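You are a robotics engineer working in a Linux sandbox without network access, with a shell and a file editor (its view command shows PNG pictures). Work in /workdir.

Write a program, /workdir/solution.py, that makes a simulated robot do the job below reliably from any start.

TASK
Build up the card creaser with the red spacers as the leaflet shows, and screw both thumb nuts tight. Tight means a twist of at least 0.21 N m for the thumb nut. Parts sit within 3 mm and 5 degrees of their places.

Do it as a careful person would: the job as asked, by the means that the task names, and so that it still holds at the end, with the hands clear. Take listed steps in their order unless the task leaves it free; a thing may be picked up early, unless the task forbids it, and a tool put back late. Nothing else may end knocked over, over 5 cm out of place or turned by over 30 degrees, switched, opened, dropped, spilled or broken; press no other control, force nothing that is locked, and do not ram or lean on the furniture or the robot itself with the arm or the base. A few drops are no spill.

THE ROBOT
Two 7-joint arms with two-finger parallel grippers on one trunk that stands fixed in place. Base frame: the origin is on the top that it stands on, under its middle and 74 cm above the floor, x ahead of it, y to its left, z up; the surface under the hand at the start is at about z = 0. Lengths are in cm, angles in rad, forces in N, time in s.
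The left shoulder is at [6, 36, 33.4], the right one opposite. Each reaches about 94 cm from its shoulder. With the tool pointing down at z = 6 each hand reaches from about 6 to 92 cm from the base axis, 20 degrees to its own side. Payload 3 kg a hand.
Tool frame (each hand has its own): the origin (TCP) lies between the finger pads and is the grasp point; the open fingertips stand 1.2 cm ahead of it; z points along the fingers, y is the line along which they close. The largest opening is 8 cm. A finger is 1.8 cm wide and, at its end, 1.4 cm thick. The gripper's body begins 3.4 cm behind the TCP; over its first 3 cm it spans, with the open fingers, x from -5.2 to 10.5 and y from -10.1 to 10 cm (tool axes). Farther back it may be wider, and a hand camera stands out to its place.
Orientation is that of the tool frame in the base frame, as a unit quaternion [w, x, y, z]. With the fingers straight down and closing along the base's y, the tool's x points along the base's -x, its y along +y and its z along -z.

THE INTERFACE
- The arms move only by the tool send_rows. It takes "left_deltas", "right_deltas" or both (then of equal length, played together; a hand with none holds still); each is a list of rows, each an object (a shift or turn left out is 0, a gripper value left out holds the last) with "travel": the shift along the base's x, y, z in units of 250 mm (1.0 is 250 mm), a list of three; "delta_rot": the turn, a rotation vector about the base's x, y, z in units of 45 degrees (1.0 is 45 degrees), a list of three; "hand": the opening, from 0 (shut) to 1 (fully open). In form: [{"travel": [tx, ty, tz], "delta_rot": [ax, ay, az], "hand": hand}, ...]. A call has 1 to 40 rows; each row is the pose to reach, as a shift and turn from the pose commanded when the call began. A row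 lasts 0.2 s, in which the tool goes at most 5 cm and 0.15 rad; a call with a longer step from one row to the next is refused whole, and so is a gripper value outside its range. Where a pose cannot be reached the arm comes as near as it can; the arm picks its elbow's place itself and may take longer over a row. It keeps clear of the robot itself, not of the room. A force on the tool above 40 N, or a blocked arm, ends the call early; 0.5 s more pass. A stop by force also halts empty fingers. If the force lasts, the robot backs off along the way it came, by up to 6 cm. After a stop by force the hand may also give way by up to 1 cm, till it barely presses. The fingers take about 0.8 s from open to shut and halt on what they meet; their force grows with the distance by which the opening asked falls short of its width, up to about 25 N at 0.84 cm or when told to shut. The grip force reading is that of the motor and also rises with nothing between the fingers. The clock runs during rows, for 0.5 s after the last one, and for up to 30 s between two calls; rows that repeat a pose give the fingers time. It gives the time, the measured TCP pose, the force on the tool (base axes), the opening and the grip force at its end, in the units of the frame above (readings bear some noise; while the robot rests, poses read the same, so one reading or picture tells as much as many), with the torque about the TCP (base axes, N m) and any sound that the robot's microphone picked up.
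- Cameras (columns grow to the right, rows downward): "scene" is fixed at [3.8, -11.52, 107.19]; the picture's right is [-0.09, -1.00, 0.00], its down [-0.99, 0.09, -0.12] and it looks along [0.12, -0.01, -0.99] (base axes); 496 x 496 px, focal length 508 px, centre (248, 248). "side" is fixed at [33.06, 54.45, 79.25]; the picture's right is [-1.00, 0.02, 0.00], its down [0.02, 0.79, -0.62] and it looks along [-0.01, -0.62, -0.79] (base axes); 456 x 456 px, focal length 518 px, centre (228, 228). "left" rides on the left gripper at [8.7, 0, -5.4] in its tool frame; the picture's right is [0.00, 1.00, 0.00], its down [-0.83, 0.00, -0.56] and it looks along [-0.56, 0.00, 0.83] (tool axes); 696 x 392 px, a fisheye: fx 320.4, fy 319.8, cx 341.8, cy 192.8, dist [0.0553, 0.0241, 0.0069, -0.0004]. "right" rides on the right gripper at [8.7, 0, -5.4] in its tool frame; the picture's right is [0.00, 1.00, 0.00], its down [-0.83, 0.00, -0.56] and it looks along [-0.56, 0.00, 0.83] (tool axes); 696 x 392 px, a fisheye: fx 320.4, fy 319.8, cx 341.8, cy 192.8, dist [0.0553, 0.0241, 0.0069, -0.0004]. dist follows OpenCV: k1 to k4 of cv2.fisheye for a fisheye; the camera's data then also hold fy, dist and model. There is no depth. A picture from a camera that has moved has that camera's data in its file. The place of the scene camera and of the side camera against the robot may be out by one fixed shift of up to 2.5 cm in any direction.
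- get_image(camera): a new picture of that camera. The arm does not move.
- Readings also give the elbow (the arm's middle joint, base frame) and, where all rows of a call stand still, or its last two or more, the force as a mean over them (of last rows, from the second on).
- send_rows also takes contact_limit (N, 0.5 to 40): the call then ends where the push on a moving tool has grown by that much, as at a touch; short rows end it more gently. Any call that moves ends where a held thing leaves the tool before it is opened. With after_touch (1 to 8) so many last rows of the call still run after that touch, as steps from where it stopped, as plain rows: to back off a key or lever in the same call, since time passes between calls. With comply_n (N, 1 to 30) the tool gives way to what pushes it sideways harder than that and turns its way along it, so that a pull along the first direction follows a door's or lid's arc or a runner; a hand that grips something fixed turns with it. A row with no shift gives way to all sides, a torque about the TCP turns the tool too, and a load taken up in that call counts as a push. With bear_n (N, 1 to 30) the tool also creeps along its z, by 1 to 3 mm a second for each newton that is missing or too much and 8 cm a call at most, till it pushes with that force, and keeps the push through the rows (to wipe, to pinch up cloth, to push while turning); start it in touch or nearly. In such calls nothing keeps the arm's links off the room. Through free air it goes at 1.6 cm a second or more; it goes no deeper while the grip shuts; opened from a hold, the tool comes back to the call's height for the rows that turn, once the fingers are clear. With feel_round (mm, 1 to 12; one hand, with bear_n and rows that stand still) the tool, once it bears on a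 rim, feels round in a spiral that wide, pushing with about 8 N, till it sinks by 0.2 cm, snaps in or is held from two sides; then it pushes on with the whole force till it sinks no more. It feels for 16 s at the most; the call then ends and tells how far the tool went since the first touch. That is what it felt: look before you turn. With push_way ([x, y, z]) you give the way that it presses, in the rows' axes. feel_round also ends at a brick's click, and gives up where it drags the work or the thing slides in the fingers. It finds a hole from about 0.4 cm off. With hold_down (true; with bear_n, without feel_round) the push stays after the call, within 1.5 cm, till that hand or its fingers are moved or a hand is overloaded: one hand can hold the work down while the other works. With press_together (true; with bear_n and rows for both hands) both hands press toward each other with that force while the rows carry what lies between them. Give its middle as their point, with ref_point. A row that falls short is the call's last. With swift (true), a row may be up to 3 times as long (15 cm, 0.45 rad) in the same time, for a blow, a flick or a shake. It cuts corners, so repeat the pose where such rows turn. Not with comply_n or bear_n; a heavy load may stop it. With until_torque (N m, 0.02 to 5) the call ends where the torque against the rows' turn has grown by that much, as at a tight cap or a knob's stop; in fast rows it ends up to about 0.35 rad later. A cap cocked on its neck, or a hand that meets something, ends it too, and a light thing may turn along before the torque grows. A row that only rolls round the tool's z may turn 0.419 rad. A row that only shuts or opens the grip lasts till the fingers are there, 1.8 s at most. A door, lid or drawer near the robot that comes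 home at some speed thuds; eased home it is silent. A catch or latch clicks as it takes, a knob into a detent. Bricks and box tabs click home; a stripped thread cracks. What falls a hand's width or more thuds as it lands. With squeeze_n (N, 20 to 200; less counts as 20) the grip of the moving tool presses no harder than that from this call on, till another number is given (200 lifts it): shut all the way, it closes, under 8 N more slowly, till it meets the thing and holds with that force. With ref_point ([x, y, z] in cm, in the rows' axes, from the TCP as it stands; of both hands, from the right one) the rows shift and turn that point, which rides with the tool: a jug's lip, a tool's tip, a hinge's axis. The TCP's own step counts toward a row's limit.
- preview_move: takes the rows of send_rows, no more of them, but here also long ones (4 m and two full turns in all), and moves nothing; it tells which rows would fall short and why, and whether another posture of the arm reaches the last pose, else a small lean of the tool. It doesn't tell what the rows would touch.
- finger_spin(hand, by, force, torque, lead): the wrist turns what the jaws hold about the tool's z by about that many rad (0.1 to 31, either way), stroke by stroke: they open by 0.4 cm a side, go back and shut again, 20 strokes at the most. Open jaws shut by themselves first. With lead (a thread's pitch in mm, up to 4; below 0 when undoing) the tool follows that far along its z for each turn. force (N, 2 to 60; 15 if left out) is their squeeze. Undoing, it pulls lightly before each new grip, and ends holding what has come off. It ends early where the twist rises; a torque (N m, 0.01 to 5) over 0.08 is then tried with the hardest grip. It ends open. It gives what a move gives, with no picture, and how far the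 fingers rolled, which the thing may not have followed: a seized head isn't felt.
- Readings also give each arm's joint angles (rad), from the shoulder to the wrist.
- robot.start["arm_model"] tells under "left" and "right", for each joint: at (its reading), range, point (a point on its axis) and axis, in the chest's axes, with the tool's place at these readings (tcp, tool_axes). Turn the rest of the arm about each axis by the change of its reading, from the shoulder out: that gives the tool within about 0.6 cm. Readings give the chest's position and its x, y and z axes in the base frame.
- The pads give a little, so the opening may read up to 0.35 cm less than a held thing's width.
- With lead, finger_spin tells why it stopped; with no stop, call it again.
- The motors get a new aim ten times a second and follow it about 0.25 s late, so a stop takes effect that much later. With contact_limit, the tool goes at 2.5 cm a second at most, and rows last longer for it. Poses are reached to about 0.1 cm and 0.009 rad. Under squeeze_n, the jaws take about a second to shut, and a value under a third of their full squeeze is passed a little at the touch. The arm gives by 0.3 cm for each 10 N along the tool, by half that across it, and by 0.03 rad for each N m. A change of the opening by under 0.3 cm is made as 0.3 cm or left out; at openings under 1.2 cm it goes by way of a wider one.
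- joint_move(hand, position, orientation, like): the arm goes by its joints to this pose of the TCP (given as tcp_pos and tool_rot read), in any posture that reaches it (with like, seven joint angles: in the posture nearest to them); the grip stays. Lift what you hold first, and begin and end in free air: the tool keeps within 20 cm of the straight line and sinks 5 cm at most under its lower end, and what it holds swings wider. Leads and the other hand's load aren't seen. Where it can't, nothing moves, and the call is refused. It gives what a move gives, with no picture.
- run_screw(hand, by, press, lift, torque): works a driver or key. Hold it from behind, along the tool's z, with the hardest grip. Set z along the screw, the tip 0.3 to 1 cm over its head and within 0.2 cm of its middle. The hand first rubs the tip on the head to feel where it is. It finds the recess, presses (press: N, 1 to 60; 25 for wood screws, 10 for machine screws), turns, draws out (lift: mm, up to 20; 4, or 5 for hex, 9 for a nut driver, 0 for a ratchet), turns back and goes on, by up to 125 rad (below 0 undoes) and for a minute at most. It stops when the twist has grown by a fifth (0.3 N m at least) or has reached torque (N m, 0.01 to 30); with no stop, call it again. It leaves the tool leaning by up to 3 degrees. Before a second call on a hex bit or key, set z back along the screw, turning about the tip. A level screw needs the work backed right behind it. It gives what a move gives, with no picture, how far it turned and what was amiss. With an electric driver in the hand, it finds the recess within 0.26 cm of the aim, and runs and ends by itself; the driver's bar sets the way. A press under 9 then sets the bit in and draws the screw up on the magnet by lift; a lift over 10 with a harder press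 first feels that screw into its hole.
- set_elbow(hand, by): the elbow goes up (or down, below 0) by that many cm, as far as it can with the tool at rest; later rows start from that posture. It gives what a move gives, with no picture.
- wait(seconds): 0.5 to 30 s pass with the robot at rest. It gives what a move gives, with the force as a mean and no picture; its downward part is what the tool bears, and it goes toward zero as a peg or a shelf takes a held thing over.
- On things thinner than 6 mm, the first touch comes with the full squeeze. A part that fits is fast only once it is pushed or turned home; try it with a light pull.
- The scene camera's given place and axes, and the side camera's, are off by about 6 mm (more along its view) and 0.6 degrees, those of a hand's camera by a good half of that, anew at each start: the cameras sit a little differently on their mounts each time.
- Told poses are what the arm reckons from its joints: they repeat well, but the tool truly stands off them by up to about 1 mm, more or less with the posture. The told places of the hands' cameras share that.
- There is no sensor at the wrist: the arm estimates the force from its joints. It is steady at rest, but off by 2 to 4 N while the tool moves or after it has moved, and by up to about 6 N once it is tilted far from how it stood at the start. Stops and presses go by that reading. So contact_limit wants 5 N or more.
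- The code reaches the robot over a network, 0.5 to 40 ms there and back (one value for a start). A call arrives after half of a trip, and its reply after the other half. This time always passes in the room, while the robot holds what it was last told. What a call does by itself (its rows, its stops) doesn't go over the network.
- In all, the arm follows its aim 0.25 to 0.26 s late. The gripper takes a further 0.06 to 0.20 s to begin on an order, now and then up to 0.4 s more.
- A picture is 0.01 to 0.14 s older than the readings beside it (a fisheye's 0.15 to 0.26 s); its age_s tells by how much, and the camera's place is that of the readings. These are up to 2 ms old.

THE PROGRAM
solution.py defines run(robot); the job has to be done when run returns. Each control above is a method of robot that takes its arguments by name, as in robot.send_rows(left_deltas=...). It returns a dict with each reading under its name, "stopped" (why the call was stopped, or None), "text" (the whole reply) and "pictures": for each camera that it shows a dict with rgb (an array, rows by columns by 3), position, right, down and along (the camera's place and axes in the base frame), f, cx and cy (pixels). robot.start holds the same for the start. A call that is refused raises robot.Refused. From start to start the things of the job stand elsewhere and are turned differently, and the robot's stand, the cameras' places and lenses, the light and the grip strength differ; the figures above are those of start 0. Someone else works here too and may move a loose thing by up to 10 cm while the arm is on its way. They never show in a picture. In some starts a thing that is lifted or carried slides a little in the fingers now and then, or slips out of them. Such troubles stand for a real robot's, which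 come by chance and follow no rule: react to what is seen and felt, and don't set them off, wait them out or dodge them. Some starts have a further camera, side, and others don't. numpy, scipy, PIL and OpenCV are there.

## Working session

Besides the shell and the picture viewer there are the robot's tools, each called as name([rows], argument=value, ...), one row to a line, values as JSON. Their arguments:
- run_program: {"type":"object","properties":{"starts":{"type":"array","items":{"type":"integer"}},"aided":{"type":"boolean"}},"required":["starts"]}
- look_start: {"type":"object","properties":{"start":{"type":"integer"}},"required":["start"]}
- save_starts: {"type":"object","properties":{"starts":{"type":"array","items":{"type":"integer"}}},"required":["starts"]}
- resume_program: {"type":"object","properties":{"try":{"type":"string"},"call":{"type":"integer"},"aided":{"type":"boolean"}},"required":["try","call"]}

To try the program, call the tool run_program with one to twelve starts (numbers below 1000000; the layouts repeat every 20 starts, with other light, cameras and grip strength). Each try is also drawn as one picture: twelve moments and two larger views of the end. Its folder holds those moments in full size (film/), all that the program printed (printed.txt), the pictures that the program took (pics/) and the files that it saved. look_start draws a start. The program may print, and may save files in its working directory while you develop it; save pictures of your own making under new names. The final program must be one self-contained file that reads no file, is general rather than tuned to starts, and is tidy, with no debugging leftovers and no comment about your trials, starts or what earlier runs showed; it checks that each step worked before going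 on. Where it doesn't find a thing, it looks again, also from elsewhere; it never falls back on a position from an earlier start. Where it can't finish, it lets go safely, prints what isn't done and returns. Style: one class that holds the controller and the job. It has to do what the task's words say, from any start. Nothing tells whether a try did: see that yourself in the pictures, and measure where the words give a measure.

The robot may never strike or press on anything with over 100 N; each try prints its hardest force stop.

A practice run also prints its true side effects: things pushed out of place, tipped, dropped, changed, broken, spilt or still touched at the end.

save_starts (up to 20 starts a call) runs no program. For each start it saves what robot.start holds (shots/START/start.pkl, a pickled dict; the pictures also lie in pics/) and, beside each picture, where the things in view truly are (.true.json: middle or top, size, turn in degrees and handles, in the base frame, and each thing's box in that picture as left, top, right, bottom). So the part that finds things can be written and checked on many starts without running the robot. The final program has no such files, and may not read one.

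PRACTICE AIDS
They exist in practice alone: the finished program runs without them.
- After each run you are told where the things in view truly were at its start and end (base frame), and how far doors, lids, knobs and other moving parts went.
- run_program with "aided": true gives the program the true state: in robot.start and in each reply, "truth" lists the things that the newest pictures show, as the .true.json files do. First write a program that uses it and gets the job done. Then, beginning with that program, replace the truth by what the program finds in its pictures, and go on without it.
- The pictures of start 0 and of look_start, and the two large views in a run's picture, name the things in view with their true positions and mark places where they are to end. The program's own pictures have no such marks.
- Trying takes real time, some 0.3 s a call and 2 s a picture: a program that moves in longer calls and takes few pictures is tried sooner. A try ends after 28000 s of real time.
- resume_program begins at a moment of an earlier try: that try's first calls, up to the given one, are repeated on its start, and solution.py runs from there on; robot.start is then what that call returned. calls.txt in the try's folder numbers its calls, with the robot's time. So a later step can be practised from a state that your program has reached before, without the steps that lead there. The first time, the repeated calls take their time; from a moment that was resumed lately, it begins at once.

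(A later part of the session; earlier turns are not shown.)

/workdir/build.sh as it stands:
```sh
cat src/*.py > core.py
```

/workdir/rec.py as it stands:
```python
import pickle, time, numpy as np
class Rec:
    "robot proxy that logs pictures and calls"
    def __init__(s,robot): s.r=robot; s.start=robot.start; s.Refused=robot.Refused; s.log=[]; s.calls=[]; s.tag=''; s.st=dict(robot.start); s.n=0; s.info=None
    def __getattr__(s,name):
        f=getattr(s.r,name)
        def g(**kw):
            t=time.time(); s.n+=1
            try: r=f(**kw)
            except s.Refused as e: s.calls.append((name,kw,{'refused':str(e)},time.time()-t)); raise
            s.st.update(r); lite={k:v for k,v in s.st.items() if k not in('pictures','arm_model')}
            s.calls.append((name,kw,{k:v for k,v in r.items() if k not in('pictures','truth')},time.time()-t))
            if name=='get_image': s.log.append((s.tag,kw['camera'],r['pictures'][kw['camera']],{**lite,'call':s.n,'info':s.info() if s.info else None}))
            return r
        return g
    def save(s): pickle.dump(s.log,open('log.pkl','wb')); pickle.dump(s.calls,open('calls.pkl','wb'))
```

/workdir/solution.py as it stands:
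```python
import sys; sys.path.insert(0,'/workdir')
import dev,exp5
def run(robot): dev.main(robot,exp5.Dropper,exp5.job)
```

```bash
cd /workdir; cat src/30_plan.py src/35_survey.py
```

```text
    # ---------------------------------------------------------------- planning

    @staticmethod
    def part_balls(part):
        """Small balls that line a part's skin."""
        shape = KINDS[part.kind]
        if part.kind == "bridge":
            rim = [(x, y) for x in np.linspace(-1, 1, 12) * (shape.reach - 0.4) for y in (-1.1, 0, 1.1)]
        else:
            angles = np.linspace(0, 2 * np.pi, int(8 * shape.radius), endpoint=False)
            rim = (shape.radius - 0.4) * np.c_[np.cos(angles), np.sin(angles)]
        levels = np.linspace(1, -1, int(shape.height / 1.1) + 1) * (shape.height / 2 - 0.4)
        points = np.array([(x, y, z) for x, y in rim for z in levels]) @ part.axes.T + part.centre
        return np.c_[points, np.full(len(points), 0.5)]

    def room_balls(self, without=None, finished=False):
        """Balls that cover the leaflet, the loose parts and the creaser, as it is or as it will be when finished."""
        if self.leaflet is None:
            return np.zeros((0, 4))
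        sheet = [(LEAFLET.lean * z + 0.5, y, z) for z in np.linspace(0.5, LEAFLET.height, 12)
                 for y in np.linspace(-1, 1, 19) * LEAFLET.half_width]
        plate = [(x, y, 0.3) for x in np.linspace(-1, 1, 10) * (PLATE[0] - 0.4)
                 for y in np.linspace(-1, 1, 15) * (PLATE[1] - 0.4)]
        plate += [(x, side * y, -0.4) for side in (1, -1) for x in (-0.8, 0, 0.8) for y in (8.0, 8.7, 9.4)]
        shafts = [self.shaft(side) + z * UP for side in (0, 1) for z in np.arange(SHAFT_TIP - PLATE[2] - 0.7, 0, -0.8)]
        groups = [(sheet @ self.leaflet.axes.T + self.leaflet.foot, 1.3),
                  (plate @ self.base.axes.T + self.base.centre, 0.5), (np.array(shafts), 0.8)]
        parts = [part for part in self.parts if part is not without]
        parts += [seat for seat in self.seats if seat.filled or finished]
        return np.vstack([np.c_[points, np.full(len(points), radius)] for points, radius in groups]
                         + [self.part_balls(part) for part in parts])

    def load_boxes(self, hand):
        """What a hand holds, as a box in its tool frame."""
        if self.held is None or self.held.hand != hand:
            return []
        balls = self.part_balls(self.held)
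        return [np.c_[balls[:, :3].min(0) - 0.5, balls[:, :3].max(0) + 0.5].ravel()]

    def lay_out_seats(self):
        """Lists the places of all parts on the shafts, in the leaflet's order."""
        height = 0.0
        for kinds in STEPS:
            for side, kind in enumerate(kinds):
                sides = (side,) if len(kinds) == 2 else (0, 1)
                foot = np.mean([self.shaft(k) for k in sides], 0) + height * UP
                self.seats.append(Record(kind=kind, sides=sides, centre=foot + KINDS[kind].height / 2 * UP,
                                         axes=self.base.axes @ self.turn(UP, np.pi / 2), filled=False))
            height += KINDS[kinds[0]].height

    def fitting_axes(self, hand):
        """The tool over a shaft: its jaws close across the row of shafts, its camera is on the arm's own side."""
        yaw = self.heading(self.base.axes[:, 0])
        return self.tool_axes((yaw + np.pi / 2) % np.pi - np.pi / 2 - SIDE[hand] * np.pi / 2)

    def serves(self, hand, side):
        """Whether a hand can work on a shaft with room to spare."""
        places = self.shaft(side) * [1, 1, 0] + np.outer([SHAFT_TIP - 3, SHAFT_TIP + 6.5], UP)
        joints, reached = self.inverse(hand, places, np.array([self.fitting_axes(hand)] * 2))
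        low, high = np.transpose(self.arms[hand]["range"])
        return reached.all() and np.minimum(joints - low, high - joints).min() > 0.1

    def fitters(self, sides=(0, 1)):
        """The hands that serve all of the given shafts."""
        return [hand for hand in SIDE if all((hand, side) in self.aims for side in sides)]

    @classmethod
    def least_height(cls, tilt):
        """How low the TCP may go with fingertips and gripper clear of the table."""
        return max(PAD.ahead * np.cos(tilt) + PAD.half_width * abs(np.sin(tilt)) + 0.15,
                   0.5 - (CORNERS @ cls.tool_axes(0, tilt)[2]).min())

    @staticmethod
    def level_tilt(axes):
        """The tool's tilt at which a part stands upright, given the part's axes in the tool frame."""
        return np.arctan(-axes[0, 2] / axes[2, 2])

    def righting_choices(self, part, tilts):
        """Ways to take a fallen part after which the tool can stand it up: the TCP, the tool's yaw and its tilt."""
        choices = []
        for yaw, tilt in product(self.bearing(part) + np.array([0, np.pi]), tilts):
            axes = self.tool_axes(yaw, tilt).T @ part.axes
            if not TILT_RANGE[0] - SAFE_LEAN < self.level_tilt(axes) < TILT_RANGE[1] + SAFE_LEAN:
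                continue
            if part.kind == "bridge":
                holds = [part.centre + shift * part.axes[:, 0] for shift in (0, -1.5, 1.5, -3, 3)]
            else:
                holds = [part.centre - np.sign(axes[2, 2]) * max(0, KINDS[part.kind].height / 2 - 1.1) * part.axes[:, 2]]
            choices += [(hold + lift * UP, yaw, tilt) for hold in holds for lift in (0.1, 0.35, 0.6, 0.85)
                        if hold[2] + lift > self.least_height(tilt)]
        return choices

    def grip_choices(self, part, tilts, fine):
        """Ways to take a part, as low as the table allows: for each the TCP, the tool's yaw and its tilt."""
        if not self.upright(part):
            return self.righting_choices(part, tilts)
        shape = KINDS[part.kind]
        yaws, shifts = np.linspace(0, 2 * np.pi, 48 if fine else 24, endpoint=False), [0, 0.45, -0.45] if fine else [0]
        if part.kind == "bridge":
            yaws = self.bearing(part) + np.array([0, np.pi])
            shifts = [0, -1.5, 1.5, -3, 3] if len(tilts) > 1 else [0]
        foot = part.centre - shape.height / 2 * UP
        choices = []
        for tilt, shift, lift in product(tilts, shifts, [0, 0.25, 0.5] if fine else [0]):
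            sine, cosine = np.sin(tilt), np.cos(tilt)
            height = lift + max(self.least_height(tilt), shape.grip)
            off = 0 if part.kind == "bridge" else shift
            depth = min((PAD.ahead - off * sine) / cosine,
                        (PAD.half_width + np.sign(tilt) * off * cosine) / max(abs(sine), 1e-6))
            if shape.height - (height - depth) > (WHEEL_BITE if part.kind == "wheel" else LEAST_BITE):
                choices += [(foot + [shift * np.cos(yaw), shift * np.sin(yaw), height], yaw, tilt) for yaw in yaws]
        return choices

    def workable(self, hand, choices, opening, balls, swing=0.0, least_gap=0.0):
        """Those of the choices that a hand reaches without touching anything, the best first."""
        places, yaws, tilts = map(np.array, zip(*choices))
        axes = self.tool_axes(yaws, tilts)
        backs = places - APPROACH * axes[:, :, 2]
        near, tall = self.obstacles(hand, balls, self.parked[self.other(hand)])
        near = near[np.linalg.norm(near[:, :3] - places.mean(0), axis=1) - near[:, 3] < 24]
        keep, gaps = np.arange(len(places)), np.full(len(places), np.inf)
        for share in (0, 0.25, 0.6, 1):
            stops = places[keep] + share * (backs - places)[keep]
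            gaps[keep] = np.minimum(gaps[keep], self.hand_gap(stops, axes[keep], opening, near))
            keep = np.flatnonzero(gaps > least_gap)
            if not len(keep):
                return []
        low, reached_low = self.inverse(hand, places[keep], axes[keep], swing)
        high, reached_high = self.inverse(hand, backs[keep], axes[keep], start=low)
        tall = tall[tall[:, 2] + tall[:, 3] > 3]
        gaps = np.minimum.reduce([gaps[keep], self.arm_gap(hand, low, tall), self.arm_gap(hand, high, tall)])
        limits = np.array(self.arms[hand]["range"])
        slack = np.abs(np.array([low, high])[..., None] - limits).min((0, 2, 3))
        scores = (np.minimum(gaps, 1.5) + 4 * np.minimum(gaps, 0) + 3 * np.minimum(slack, 0.3) - 0.8 * np.abs(tilts[keep])
                  - 0.08 * np.abs(high[:, 6] + 0.6) - 0.1 * np.linalg.norm(places[keep, :2] - places[:, :2].mean(0), axis=1)
                  - 0.5 * (places[keep, 2] - places[:, 2].min()))
        return [Record(hand=hand, place=places[k], axes=axes[k], yaw=yaws[k], tilt=tilts[k], opening=opening,
                       joints=high[n], gap=gaps[n], score=scores[n])
                for n in np.argsort(-scores) if gaps[n] > least_gap and reached_low[n] and reached_high[n] for k in [keep[n]]]

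    def grips(self, part, hands, search=FROM_ABOVE, finished=False):
        """Workable grips on a part, the best first, leaving out any like those that the robot turned down."""
        balls = self.room_balls(without=part, finished=finished)
        choices = self.grip_choices(part, search.tilts, search.fine)
        opening = 2 * KINDS[part.kind].radius + JAW_PLAY
        grips = [grip for hand in hands for swing in search.swings if choices
                 for grip in self.workable(hand, choices, opening, balls, swing, search.least_gap)]
        return sorted((grip for grip in grips if not self.like_turned_down(grip)), key=lambda grip: -grip.score)

    def like_turned_down(self, grip):
        """Whether this grip failed before, or two others by the same arm in the same lean."""
        alike = [bad for bad in self.turned_down if grip.hand == bad.hand and np.linalg.norm(grip.place - bad.place) < 1.5
                 and abs(grip.tilt - bad.tilt) < 0.1 and abs(grip.joints[2] - bad.joints[2]) < 0.2]
        return len(alike) > 1 or any(np.abs(grip.axes - bad.axes).max() < 0.4 for bad in alike)

    def ready(self, part, finished=False):
        """Whether a part can be taken from straight above by a hand that serves both shafts."""
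        return self.upright(part) and bool(self.grips(part, self.fitters(), finished=finished))

    def awkward_grip(self, part, finished=False):
        """The best grip by either hand, sought ever more widely until one leaves ample room."""
        found = []
        for search in WIDER_SEARCHES:
            if not found or (found[0].gap < 0.5 and search.least_gap == 0):
                found = sorted(found + self.grips(part, SIDE, search, finished), key=lambda grip: -grip.score)[:1]
        return found[0] if found else None

    def open_spot(self):
        """A way to stand the held part on a free spot where it is ready to be fitted, and the part as it will stand."""
        held, shape = self.held, KINDS[self.held.kind]
        balls = self.room_balls()
        solid = np.vstack([balls, self.trunk_balls()])
        solid = solid[solid[:, 2] - solid[:, 3] < 12]
        spots = self.base.centre[:2] + np.mgrid[-10:24:2, -44:45:2].reshape(2, -1).T
        room = (np.linalg.norm(spots[:, None] - solid[:, :2], axis=2) - solid[:, 3]).min(1) - shape.reach
        stretch = {hand: np.abs(np.linalg.norm(spots - self.parked[hand][1, :2], axis=1) - 52) for hand in SIDE}
        stretch = np.maximum(np.min([stretch[hand] for hand in self.fitters()], 0), stretch[held.hand])
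        worth = (np.minimum(room, 4.5) - 0.3 * np.maximum(stretch - 14, 0)
                 - 0.02 * np.linalg.norm(spots - self.pose(held.hand)[0][:2], axis=1))
        tilt = np.clip(self.level_tilt(held.axes), *TILT_RANGE)
        axes = self.tool_axes(0, tilt)
        height = max(0.4 - (self.part_balls(held)[:, :3] @ axes[2]).min(), self.least_height(tilt))
        offset = (axes @ held.centre) * [1, 1, 0]
        for spot in [spots[k] for k in np.argsort(-worth) if room[k] > 2][:60:2]:
            choices = [(np.r_[spot, height] - self.turn(UP, yaw) @ offset, yaw, tilt) for yaw in np.arange(12) * np.pi / 6]
            for way in self.workable(held.hand, choices, 2 * shape.radius + JAW_PLAY, balls)[:3]:
                moved = Record(kind=held.kind, centre=np.r_[spot, shape.height / 2], axes=self.turn(UP, way.yaw))
                if way.gap > 0.5 and not self.like_turned_down(way) and self.ready(moved, finished=True):
                    return way, moved
        raise Setback(f"there is no free spot for the {held.kind}")

    # ---------------------------------------------------------------- taking stock

    def look_round(self, posts):
        """Pictures from those of the posts that each hand can get to."""
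        views = []
        for hand in sorted(SIDE, key=lambda hand: SIDE[hand] * self.pose(hand)[0][1]):
            self.make_way_for(hand)
            for post in posts:
                try:
                    self.take_post(hand, post)
                except Setback:
                    continue
                views.append(self.look(hand))
        return views

    def find_base(self, views):
        """The creaser's base, turned so that the yellow dot is on its +y side. The cameras' mounts are fitted with it."""
        yaws = np.arange(20) * np.pi / 20
        for place, number in self.peaks(views, "green", PLATE[2], [self.stencil(*PLATE[:2], yaw) for yaw in yaws], 0.3)[:2]:
            for yaw in (yaws[number], yaws[number] - np.pi):
                guess = Record(kind="base", centre=np.r_[place, PLATE[2] / 2], axes=self.turn(UP, yaw))
                base = self.fit(views, guess, [1, 1, 0, 0, 0, 0.1], (8, 5, 3, 2), calibrate=True)
                dot = base.centre + base.axes @ [DOT.x, SHAFT_Y, PLATE[2] / 2]
                yellow = [self.likeness(self.sample(view.image, self.project(view, dot[None, None])), "yellow").item()
                          for view in views]
                if sorted(yellow)[-2] > 0.5 and np.sort(base.agreement)[-2] > 0.5:
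                    return base
        return None

    def take_aim(self, views):
        """Looks at the base from close by, to fit the mounts and to learn where each hand has each shaft."""
        views, sights = list(views), {}
        for hand in sorted(SIDE, key=lambda hand: SIDE[hand] * self.pose(hand)[0][1]):
            self.make_way_for(hand)
            axes = self.fitting_axes(hand)
            stops = [(side, self.shaft(side) * [1, 1, 0] + (SHAFT_TIP + above) * UP, axes)
                     for side in (0, 1) if self.serves(hand, side) for above in (12, 3.8)]
            for turned in self.turn(UP, np.radians([-90, 0, 90])) @ axes:
                places = self.base.centre * [1, 1, 0] + (SHAFT_TIP + 5.5) * UP + VIEW_SHIFTS @ turned[:, :2].T
                reached = self.inverse(hand, places, np.array([turned] * len(places)))[1]
                stops += [(None, place, turned) for place in places[reached][:1]]
            for side, place, axes in stops:
                try:
                    self.travel(hand, place, axes)
                except Setback:
                    continue
                views.append(self.look(hand))
                if side is not None and place[2] < SHAFT_TIP + 4:
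                    sights[hand, side] = views[-1]
        self.base = self.fit(views, self.base, [1, 1, 0, 0, 0, 0.1], (10, 6, 4, 2, 2), calibrate=True)
        fits = {key: self.fit([view], self.base, [0.1, 0.1, 0.1, 0, 0, 0], (3, 2)) for key, view in sights.items()}
        self.aims = {key: fit.centre - self.base.centre for key, fit in fits.items() if fit.agreement[0] > 0.5}
        if not self.fitters():
            raise Setback("no hand has a good view of both shafts")
        self.lay_out_seats()

    def wanted(self, kind):
        """How many loose parts of a kind there should be."""
        if kind == "short spacer":
            return 2
        return sum(seat.kind == kind and not seat.filled for seat in self.seats)

    def missing(self):
        return [kind for kind in KINDS if kind != "short spacer"
                and sum(part.kind == kind for part in self.parts) < self.wanted(kind)]

    def overlap(self, part, other):
        """Whether two parts would have to take up the same room."""
        balls = self.part_balls(part)[:, :3]
        for local in ((np.vstack([balls, part.centre]) - other.centre) @ other.axes):
            shape = KINDS[other.kind]
            aside = np.hypot(max(0, abs(local[0]) - shape.reach + shape.radius), local[1])
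            if aside < shape.radius - 0.2 and abs(local[2]) < shape.height / 2 - 0.1:
                return True
        return np.linalg.norm(part.centre - other.centre) < 0.9

    def take_in(self, candidates):
        """Adds the best candidates that are wanted and do not overlap a known part."""
        for part in sorted(candidates, key=lambda part: -part.merit):
            apart = not any(self.overlap(part, known) for known in self.parts + [seat for seat in self.seats if seat.filled])
            if part.merit > LEAST_MERIT and apart and sum(known.kind == part.kind for known in self.parts) < self.wanted(part.kind):
                self.parts.append(part)

    def survey(self):
        """Finds the base, the leaflet and all loose parts, looking from further posts if any is missing."""
        views = []
        for posts in (LOOKOUTS, MORE_LOOKOUTS):
            views += self.look_round(posts)
            if not self.seats:
                self.base = self.find_base(views)
                self.leaflet = self.base and self.find_leaflet(views)
                if self.leaflet is None:
                    continue
                self.take_aim(views)
                self.leaflet = self.find_leaflet(views) or self.leaflet
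            self.parts = []
            self.take_in([part for kind in KINDS if self.wanted(kind) for part in self.candidates(views, kind)])
            self.take_in([part for kind in self.missing() if kind != "bridge" for part in self.candidates(views, kind, lying=True)])
            if not self.missing():
                return
        if not self.seats:
            raise Setback("the base or the leaflet is not to be seen")
        self.take_in([part for kind in self.missing() for lying in {False, kind != "bridge"}
                      for part in self.candidates(views, kind, lying, propped=True)])
```

```bash
cd /workdir; cat src/40_job.py; cat dev.py; cat exp5.py
```

```text
    # ---------------------------------------------------------------- handling parts

    def approach(self, way):
        """Takes the tool to where it looks at a grip from, or sets a part down from."""
        self.make_way_for(way.hand)
        try:
            self.travel(way.hand, way.place - APPROACH * way.axes[:, 2], way.axes, way.joints)
        except Refusal:
            self.turned_down.append(way)
            raise

    def lower(self, way, place, axes):
        """Feels its way from there to the table, if the robot agrees, and returns how far it fell short."""
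        rows = self.rows(way.hand, place, axes, step=0.4)
        if "every row is in reach" not in self.call("preview_move", **{way.hand + "_deltas": rows})["text"]:
            self.turned_down.append(way)
            raise Setback(f"the {way.hand} hand cannot get down to {np.round(place)}")
        for _ in range(2):
            self.move(way.hand, place, axes, step=0.4, contact_limit=8)
            short = np.linalg.norm(self.pose(way.hand)[0] - place)
            if short < 0.25:
                break
        return short

    def back_off(self, hand):
        place, axes = self.commanded[hand]
        self.move(hand, place - APPROACH * axes[:, 2], step=1.5)

    def check_hold(self):
        """Makes sure that the jaws still stand at the width of the part that they took."""
        if abs(self.opening(self.held.hand) - 2 * KINDS[self.held.kind].radius) > 0.5:
            raise self.loss()

    def take(self, part, grip):
        """Closes the jaws on a part and notes how it sits between them."""
        hand = grip.hand
        loose = 0 if self.upright(part) else 0.1
        turns = [loose, loose, 0.1 if part.kind == "bridge" else loose]
        self.set_jaws(hand, grip.opening)
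        self.approach(grip)
        far = self.look(hand)
        seen = self.seek(far, part, [0.3, 0.3, loose, *turns], [(x, y, 0) for x in (0, 0.5, -0.5) for y in (0, 0.5, -0.5)])
        if seen.merit < 0.45:
            self.in_doubt = True
            self.turned_down.append(grip)
            raise Setback(f"the {part.kind} is no longer where it was")
        turn = self.turn(UP, (self.bearing(seen) - self.bearing(part) + np.pi / 2) % np.pi - np.pi / 2)
        short = self.lower(grip, seen.centre + turn @ (grip.place - part.centre), turn @ grip.axes)
        self.in_doubt = True
        near = self.look(hand)
        seen = self.fit([far, near], seen, [0.2, 0.2, 0.1, *turns], (6, 3, 2))
        if short > 0.25 or self.fit([near], seen, [0.2, 0.2, 0.2, *turns], (6, 3, 2)).agreement[0] < 0.4:
            self.turned_down.append(grip)
            self.back_off(hand)
            raise Setback(f"the {part.kind} is not between the fingers")
        self.set_jaws(hand, 0)
        view = self.look(hand)
        if abs(self.opening(hand) - 2 * KINDS[part.kind].radius) > 0.5:
            self.turned_down.append(grip)
            self.set_jaws(hand, grip.opening)
            self.back_off(hand)
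            raise Setback(f"the jaws did not close on the {part.kind}")
        place, axes = self.pose(hand)
        seen.centre = seen.centre - axes[:, 1] * ((seen.centre - place) @ axes[:, 1])
        gripped = self.fit([view], seen, [0.1, 0.1, loose, *turns], (6, 3, 2))
        self.held = Record(kind=part.kind, hand=hand, centre=((seen.centre + gripped.centre) / 2 - place) @ axes,
                           axes=axes.T @ gripped.axes, agreement=gripped.agreement[0])
        self.parts = [other for other in self.parts if other is not part]
        self.in_doubt = False

    def inspect_hold(self):
        """Looks whether the held part has slid in the fingers, and notes where it is now."""
        held = self.held
        view = self.look(held.hand)
        self.check_hold()
        place, axes = self.pose(held.hand)
        expected = Record(kind=held.kind, centre=place + axes @ held.centre, axes=axes @ held.axes)

        def moved(seen):
            return np.linalg.norm(seen.centre - expected.centre) > 0.2 or np.abs(seen.axes - expected.axes).max() > 0.025

        seen = self.fit([view], expected, [0, 0.05, 0.2, 0, 0.1, 0], (6, 3, 2), axes)
        if moved(seen) or abs((seen.centre - expected.centre) @ axes[:, 2]) > 0.08 or seen.agreement[0] < 0.8 * held.agreement:
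            shifts = [(x, 0, z) for x in (0, 0.35, -0.35) for z in (0, 0.3, 0.6, 0.9, -0.3)]
            seen = self.seek(view, expected, IN_PADS, shifts, axes)
            held.centre, held.axes = (seen.centre - place) @ axes, axes.T @ seen.axes

    def let_go(self):
        held, self.held = self.held, None
        self.set_jaws(held.hand, 2 * KINDS[held.kind].radius + JAW_PLAY)

    def set_down(self):
        """Stands the held part on a free spot."""
        self.inspect_hold()
        way, moved = self.open_spot()
        self.approach(way)
        self.lower(way, way.place, way.axes)
        self.check_hold()
        self.let_go()
        self.parts.append(moved)
        self.back_off(way.hand)

    def bring_out(self, part):
        """Moves a part that lies awkwardly to a spot where it can be taken from straight above."""
        grip = self.awkward_grip(part)
        if grip is None:
            self.turned_down, self.in_doubt = [], True
            raise Setback(f"no hand gets at the {part.kind} at {np.round(part.centre[:2])}")
        self.take(part, grip)
        self.back_off(grip.hand)
        self.set_down()

    def clear_round_base(self):
        """Brings out the parts that the growing stacks would shut in."""
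        for part in list(self.parts):
            near = np.linalg.norm(part.centre - self.base.centre) < 20 and not self.over(part, self.next_seat())
            if near and part.kind != "short spacer" and not self.ready(part, finished=True):
                later = self.awkward_grip(part, finished=True)
                if later is None or later.gap < 0.5:
                    now = self.awkward_grip(part)
                    if now is not None and (later is None or now.gap > later.gap + 0.05):
                        self.bring_out(part)

    def fetch(self, seat):
        """Takes hold of a part for a seat from straight above, bringing one out first if need be."""
        for _ in range(2):
            parts = [part for part in self.parts if part.kind == seat.kind]
            parts = [part for part in parts if self.over(part, seat)] or parts
            if not parts:
                self.in_doubt = True
                raise Setback(f"no {seat.kind} is to be seen")
            ways = [(part, grip) for part in parts if self.upright(part) for grip in self.grips(part, self.fitters(seat.sides))[:1]]
            if ways:
                part, grip = max(ways, key=lambda way: min(way[1].gap, 0.8) - 0.05 * np.linalg.norm(way[0].centre - seat.centre))
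                self.take(part, grip)
                return part
            grips = [self.awkward_grip(part) for part in parts]
            self.bring_out(parts[np.argmax([-np.inf if grip is None else grip.score for grip in grips])])
        raise Setback(f"no {seat.kind} can be taken from above")

    @staticmethod
    def over(part, seat):
        return np.linalg.norm((part.centre - seat.centre)[:2]) < 0.6

    # ---------------------------------------------------------------- building

    def seated_pose(self, seat):
        """The tool's pose with the held part on its seat."""
        held = self.held
        axes = self.fitting_axes(held.hand)
        up = axes @ held.axes[:, 2]
        axes = self.turn(np.cross(up * np.sign(up[2]), UP), 1.0) @ axes
        if seat.kind == "bridge":
            skew = self.heading(seat.axes[:, 0]) - self.heading(axes @ held.axes[:, 0])
            axes = self.turn(UP, (skew + np.pi / 2) % np.pi - np.pi / 2) @ axes
        return seat.centre + self.aim(held.hand, seat) - axes @ held.centre, axes

    def aim(self, hand, seat):
        return np.mean([self.aims[hand, side] for side in seat.sides], 0)

    def start_thread(self, hand):
        """Turns the held nut a little while bearing on the stud, and tells by a light pull whether it has caught."""
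        rows = [{"delta_rot": [0, 0, -k / 8]} for k in range(1, 9)]
        self.call("send_rows", **{hand + "_deltas": rows}, bear_n=4)
        self.commanded[hand] = self.pose(hand)
        return self.move(hand, self.pose(hand)[0] + 0.6 * UP, step=0.06, contact_limit=7) is not None

    def thread_on(self, seat):
        """Lowers the held part onto its shaft as far as the gripper can follow, trying round about if it is blocked."""
        hand = self.held.hand
        foot = seat.centre[2] - KINDS[seat.kind].height / 2
        place, axes = self.seated_pose(seat)
        self.travel(hand, place + (SHAFT_TIP + 2 - foot) * UP, axes)
        for nudge in NUDGES:
            self.inspect_hold()
            if abs(self.level_tilt(self.held.axes)) > (0.04 if seat.kind == "nut" else 0.15):
                raise Setback(f"the {seat.kind} has turned in the fingers")
            place, axes = self.seated_pose(seat)
            place = place + axes[:, :2] @ nudge
            self.swing_to(hand, self.joints(hand), place + (SHAFT_TIP + 1 - foot) * UP, axes)
            lowest = SHAFT_TIP + 0.5 + HAND_BOXES[0, 5] + 7 * abs(axes[2, 0])
            self.move(hand, np.r_[place[:2], max(place[2], lowest)], step=0.13, contact_limit=FITTING_PUSH)
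            self.check_hold()
            reached = foot + self.pose(hand)[0][2] - place[2]
            if self.start_thread(hand) if seat.kind == "nut" else reached < max(foot + 0.4, SHAFT_SHOULDER - 0.5):
                return
            self.move(hand, place + (SHAFT_TIP + 1.5 - foot) * UP, step=0.5, contact_limit=15)
        raise Setback(f"the {seat.kind} does not go on its shaft")

    def rise(self, hand):
        """Takes the tool straight up, clear of the shafts."""
        place = self.commanded[hand][0]
        self.move(hand, np.r_[place[:2], max(place[2], SHAFT_TIP + 5)], step=1.5)

    def inspect_seat(self, hand, seat):
        """Looks at a seat from two sides, and gives the part that is on it or is stuck above it, if there is one."""
        expected = seat.centre + self.aim(hand, seat)
        self.make_way_for(hand)
        views = []
        for axes in self.turn(UP, SIDE[hand] * np.radians([0, -90, 90])) @ self.fitting_axes(hand):
            if len(views) < 2:
                with suppress(Refusal):
                    self.travel(hand, expected * [1, 1, 0] + (SHAFT_TIP + 5) * UP, axes)
                    views.append(self.look(hand))
        if not views:
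            raise Setback(f"the seat of the {seat.kind} cannot be looked at")
        foot = seat.centre[2] - KINDS[seat.kind].height / 2
        guesses = [Record(kind=seat.kind, centre=expected + lift * UP, axes=seat.axes)
                   for lift in (0, 0.4, SHAFT_SHOULDER - foot, SHAFT_TIP - foot) if lift >= 0]
        fits = [self.fit(views, guess, [0.1, 0.1, 0.2, 0, 0, 0], (6, 3, 2)) for guess in guesses]
        for part in fits:
            part.merit = np.mean([self.merit(view, part) for view in views])
            part.seated = abs(part.centre[2] - expected[2]) < 0.4
        best = max(fits, key=lambda part: part.merit + 0.1 * part.seated)
        return best if best.merit > SEAT_MERIT else None

    def lean_on_nut(self, hand, seat):
        """Turns a nut in slow strokes that are long enough for the pads to slide over its ribs."""
        place = seat.centre + self.aim(hand, seat) + (KINDS["nut"].grip - KINDS["nut"].height / 2) * UP
        for start in (0.6, 0.45, 0.3):
            axes = self.turn(UP, start) @ self.fitting_axes(hand)
            self.move(hand, place, axes)
            self.set_jaws(hand, 0)
            self.move(hand, place, self.turn(UP, -THREAD.stroke) @ axes, roll=0.05, contact_limit=20)
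            self.set_jaws(hand, 2 * KINDS["nut"].radius + JAW_PLAY)

    def tighten(self, hand, seat):
        """Runs a nut down until the twist rises, leans on it, and makes sure that it then takes the twist at once."""
        rolled, leant = 0.0, False
        for _ in range(7):
            reply = self.call("finger_spin", hand=hand, by=float(np.clip(THREAD.roll - rolled, 4, 18)),
                              lead=THREAD.pitch_mm, torque=THREAD.twist)
            self.commanded[hand] = self.pose(hand)
            rolled += reply.get("fingers rolled", 0)
            if "twist" in (reply["stopped"] or ""):
                if leant:
                    return
                self.lean_on_nut(hand, seat)
                leant = True
        raise Setback("the nut does not get tight")

    def fill(self, seat):
        """Puts a part on its seat and makes sure that it is there."""
        part = self.fetch(seat)
        hand = self.held.hand
        if not (seat.kind == "nut" and self.over(part, seat) and self.start_thread(hand)):
            self.back_off(hand)
            self.thread_on(seat)
        self.in_doubt = True
        try:
            if seat.kind == "nut":
                self.held = None
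                self.tighten(hand, seat)
        finally:
            self.held = None
            self.set_jaws(hand, max(self.opening(hand), 2 * KINDS[seat.kind].radius + JAW_PLAY))
            self.rise(hand)
        part = self.inspect_seat(hand, seat)
        if part is None or not part.seated:
            raise Setback(f"the {seat.kind} is not on its seat")
        seat.filled, self.in_doubt = True, False

    def next_seat(self):
        return next((seat for seat in self.seats if not seat.filled), None)

    def take_stock(self):
        """Finds out how things stand, at the start and after a setback: on the table, and on the next seat."""
        started = bool(self.seats)
        self.park()
        self.survey()
        seat = self.next_seat()
        if started and seat is not None and sum(part.kind == seat.kind for part in self.parts) < self.wanted(seat.kind):
            part = self.inspect_seat(self.fitters(seat.sides)[0], seat)
            if part is not None and part.seated and seat.kind != "nut":
                seat.filled = True
            elif part is not None:
                self.parts.append(part)
        self.in_doubt = False
        self.clear_round_base()

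    def recover(self):
        """Frees the hand after a setback: a part that is still held is stood on the table."""
        if self.held is not None:
            self.set_down()

    def build(self):
        setbacks = 0
        while setbacks < TRIES and not (self.seats and self.seats[-1].filled):
            try:
                self.recover()
                if self.in_doubt:
                    self.take_stock()
                self.fill(self.next_seat())
                setbacks = 0
            except Setback as setback:
                print(f"Setback: {setback}.")
                setbacks += 1
        try:
            self.recover()
            self.park()
        except Setback as setback:
            print(f"Setback: {setback}.")
        undone = [seat.kind for seat in self.seats if not seat.filled]
        if undone or not self.seats:
            print("Not done:", ", ".join(undone) or "anything")
        else:
            print("The creaser is built and both nuts are tight.")


def run(robot):
    CreaserBuilder(robot).build()
import sys,time,pickle,inspect,traceback,builtins
sys.path.insert(0,'/workdir')
import core
from core import *
from rec import Rec
np.set_printoptions(precision=2,suppress=True,linewidth=200)
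TRACE=['survey','take_aim','pick','set_down','bring_out','thread_on','inspect_hold','tighten','height_on_shaft','caught','lower','settle','recover','clear_round_base']
class Dev(CreaserBuilder):
    def __init__(s,robot):
        s.rec=Rec(robot); s.lines=[]; super().__init__(s.rec); s.lines=[]; s.t0=time.time(); s.fits=[]
        s.rec.info=lambda:dict(mounts=dict(s.mounts),base=s.base,held=s.held and Record(**vars(s.held)),aims=dict(s.aims),seat=sum(x.filled for x in s.seats),snap=pickle.dumps({k:v for k,v in vars(s).items() if k in('mounts','parts','base','leaflet','seats','aims','held','turned_down','in_doubt','commanded')}))
    def say(s,*a): s.lines.append(f"[{s.rec.n} t{s.state['t']:.0f} r{time.time()-s.t0:.0f}] "+' '.join(str(x) for x in a))
    def look(s,hand):
        s.rec.tag=inspect.stack()[1].function; v=super().look(hand); v.n=len(s.rec.log)-1; return v
    def call(s,control,**k):
        r=super().call(control,**k)
        if r.get('stopped') or control=='finger_spin':
            h=k.get('hand') or [x for x in SIDE if x+'_deltas' in k][0]
            s.say('   ',control,'STOP',str(r.get('stopped'))[:70],s.pose(h)[0],r.get(h+'_force'),r.get('fingers rolled',[l for l in r['text'].split('\n') if 'rolled' in l] or ''),'open',s.opening(h))
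        snd=[l for l in r.get('text','').split('\n') if l.startswith(('sound','heard'))]
        if snd: s.say('    SOUND',snd)
        return r
    def fit(s,views,part,freedom,reaches=(5,3,2),frame=np.eye(3),calibrate=False):
        f=super().fit(views,part,freedom,reaches,frame,calibrate); who=inspect.stack()[1].function
        if who in('take','inspect_hold'):
            s.say('    fit',who,[v.n for v in views],f.centre,'d',(f.centre-part.centre)@frame*10,'rot',np.degrees(Rotation.from_matrix(frame.T@f.axes@part.axes.T@frame).as_rotvec()).round(1),f.agreement)
        return f
    def seek(s,view,part,freedom,shifts,frame=np.eye(3)):
        f=super().seek(view,part,freedom,shifts,frame); who=inspect.stack()[1].function
        s.say('    seek',who,view.n,f.centre,'d',(f.centre-part.centre)@frame*10,'rot',np.degrees(Rotation.from_matrix(frame.T@f.axes@part.axes.T@frame).as_rotvec()).round(1),f.agreement,round(f.merit,2)); return f
    def survey(s):
        super().survey(); s.say('SURVEY',s.base.centre,{k[0][0]+str(k[1]):(v*10).round(1).tolist() for k,v in s.aims.items()},'missing',s.missing(),' '.join(f"{p.kind[:3]}{'' if s.upright(p) else '~'}{p.centre[0]:.1f},{p.centre[1]:.1f}/{p.merit:.2f}" for p in s.parts))
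    def take(s,part,g):
        s.say('PICK',part.kind,part.centre,g.hand,np.degrees([g.yaw,g.tilt]).round(),'gap %.1f'%g.gap); super().take(part,g); s.say('  held',s.held.centre,'open',s.opening(g.hand))
    def inspect_seat(s,hand,seat):
        p=super().inspect_seat(hand,seat); s.say('  SEAT',seat.kind,p and (((p.centre-seat.centre)*10).round(1).tolist(),p.agreement.round(2).tolist(),round(float(p.merit),2))); return p
    def set_down(s): super().set_down(); s.say('  SETDOWN',s.parts[-1].centre)
    def thread_on(s,seat):
        super().thread_on(seat); s.say('  ON',seat.kind,seat.sides,s.pose(s.held.hand)[0],'err',(s.pose(s.held.hand)[0]-s.seated_pose(seat)[0])*10)
def main(robot,cls=Dev,job=None):
    b=cls(robot)
    def pr(*a): b.say('>>>',*a); builtins.print(f'[{b.rec.n}]',*a)
    core.print=pr
    try: job(b) if job else b.build()
    except Exception: tb=traceback.format_exc(); b.say(tb); builtins.print(tb[-900:])
    open('trace.txt','w').write('\n'.join(b.lines)+'\n'); b.rec.save(); builtins.print('real %.0f s'%(time.time()-b.t0))
def resumed(robot,layout):
    import pickle
    s=pickle.load(open(f'/workdir/shots/{layout%20}/start.pkl','rb'))
    for k in('arm_model','chest position'): robot.start.setdefault(k,s[k])
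    return robot
from dev import *
import zlib
class Dropper(Dev):
    def __init__(s,robot):
        super().__init__(robot); s.dropped=set(); s.rng=np.random.default_rng(zlib.crc32(robot.start['pictures']['scene']['rgb'].tobytes()))
    def survey(s):
        super().survey(); s.say('  TRUE',[(t['name'][-6:],t['centre'],t.get('tilt')) for t in s.seen.values() if t.get('tilt')])
    def look(s,hand):
        v=super().look(hand); s.rec.tag=inspect.stack()[1].function; v.tag=s.rec.tag; s.rec.log[-1]=(v.tag,*s.rec.log[-1][1:])
        for t in s.state.get('truth',[]): s.seen[t['name'],tuple(np.round(t['centre']))]=t
        return v
    def take_stock(s): s.seen={}; super().take_stock()
    def thread_on(s,seat):
        k=[x is seat for x in s.seats].index(True); r=s.rng
        if k in s.dropped: return super().thread_on(seat)
        s.dropped.add(k); h=s.held.hand; S=KINDS[seat.kind]
        for _ in range(40):
            others=[p for p in s.parts if p.kind!='short spacer' and np.linalg.norm(p.centre-s.base.centre)<28 and p.centre[0]>16]
            if r.random()<.35 and others:
                o=others[r.integers(len(others))]; a=r.uniform(0,7); P=o.centre[:2]+(KINDS[o.kind].radius+r.uniform(-1,.6)*S.radius)*np.array([np.cos(a),np.sin(a)]); how='on '+o.kind
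            else:
                P=s.base.centre[:2]+np.array([PLATE[0]+r.uniform(-.3,.7)*S.radius,r.uniform(-7,7)] if r.random()<.5 else [r.uniform(-2,4.5),r.choice([-1,1])*(PLATE[1]+r.uniform(-.3,.7)*S.radius)]); how='edge'
            z=S.grip+r.uniform(2.5,6); ch=[(np.r_[P,z],y,0.) for y in np.arange(12)*np.pi/6]
            W=[w for w in s.workable(h,ch,2*S.radius+1,s.room_balls()) if w.gap>.4 and s.box_gap(w.place[None],w.axes[None],s.load_boxes(h),s.room_balls())[0]>.1]
            if W: break
        else: return super().thread_on(seat)
        w=W[0]; s.approach(w); s.move(h,w.place,step=1); s.say('DROP',seat.kind,how,w.place); e=s.loss(); s.back_off(h); raise e
    def tighten(s,hand,seat): raise KeyboardInterrupt
def job(b):
    try: b.build()
    except KeyboardInterrupt: b.say('END')
```

```bash
cd /workdir; sh build.sh; cp core.py solution.py; cp core.py fallback1.py; python -c "import ast;ast.parse(open('solution.py').read())"; ls runs | tail -3
```

```text
026_start5
026_start8
026_start9
```

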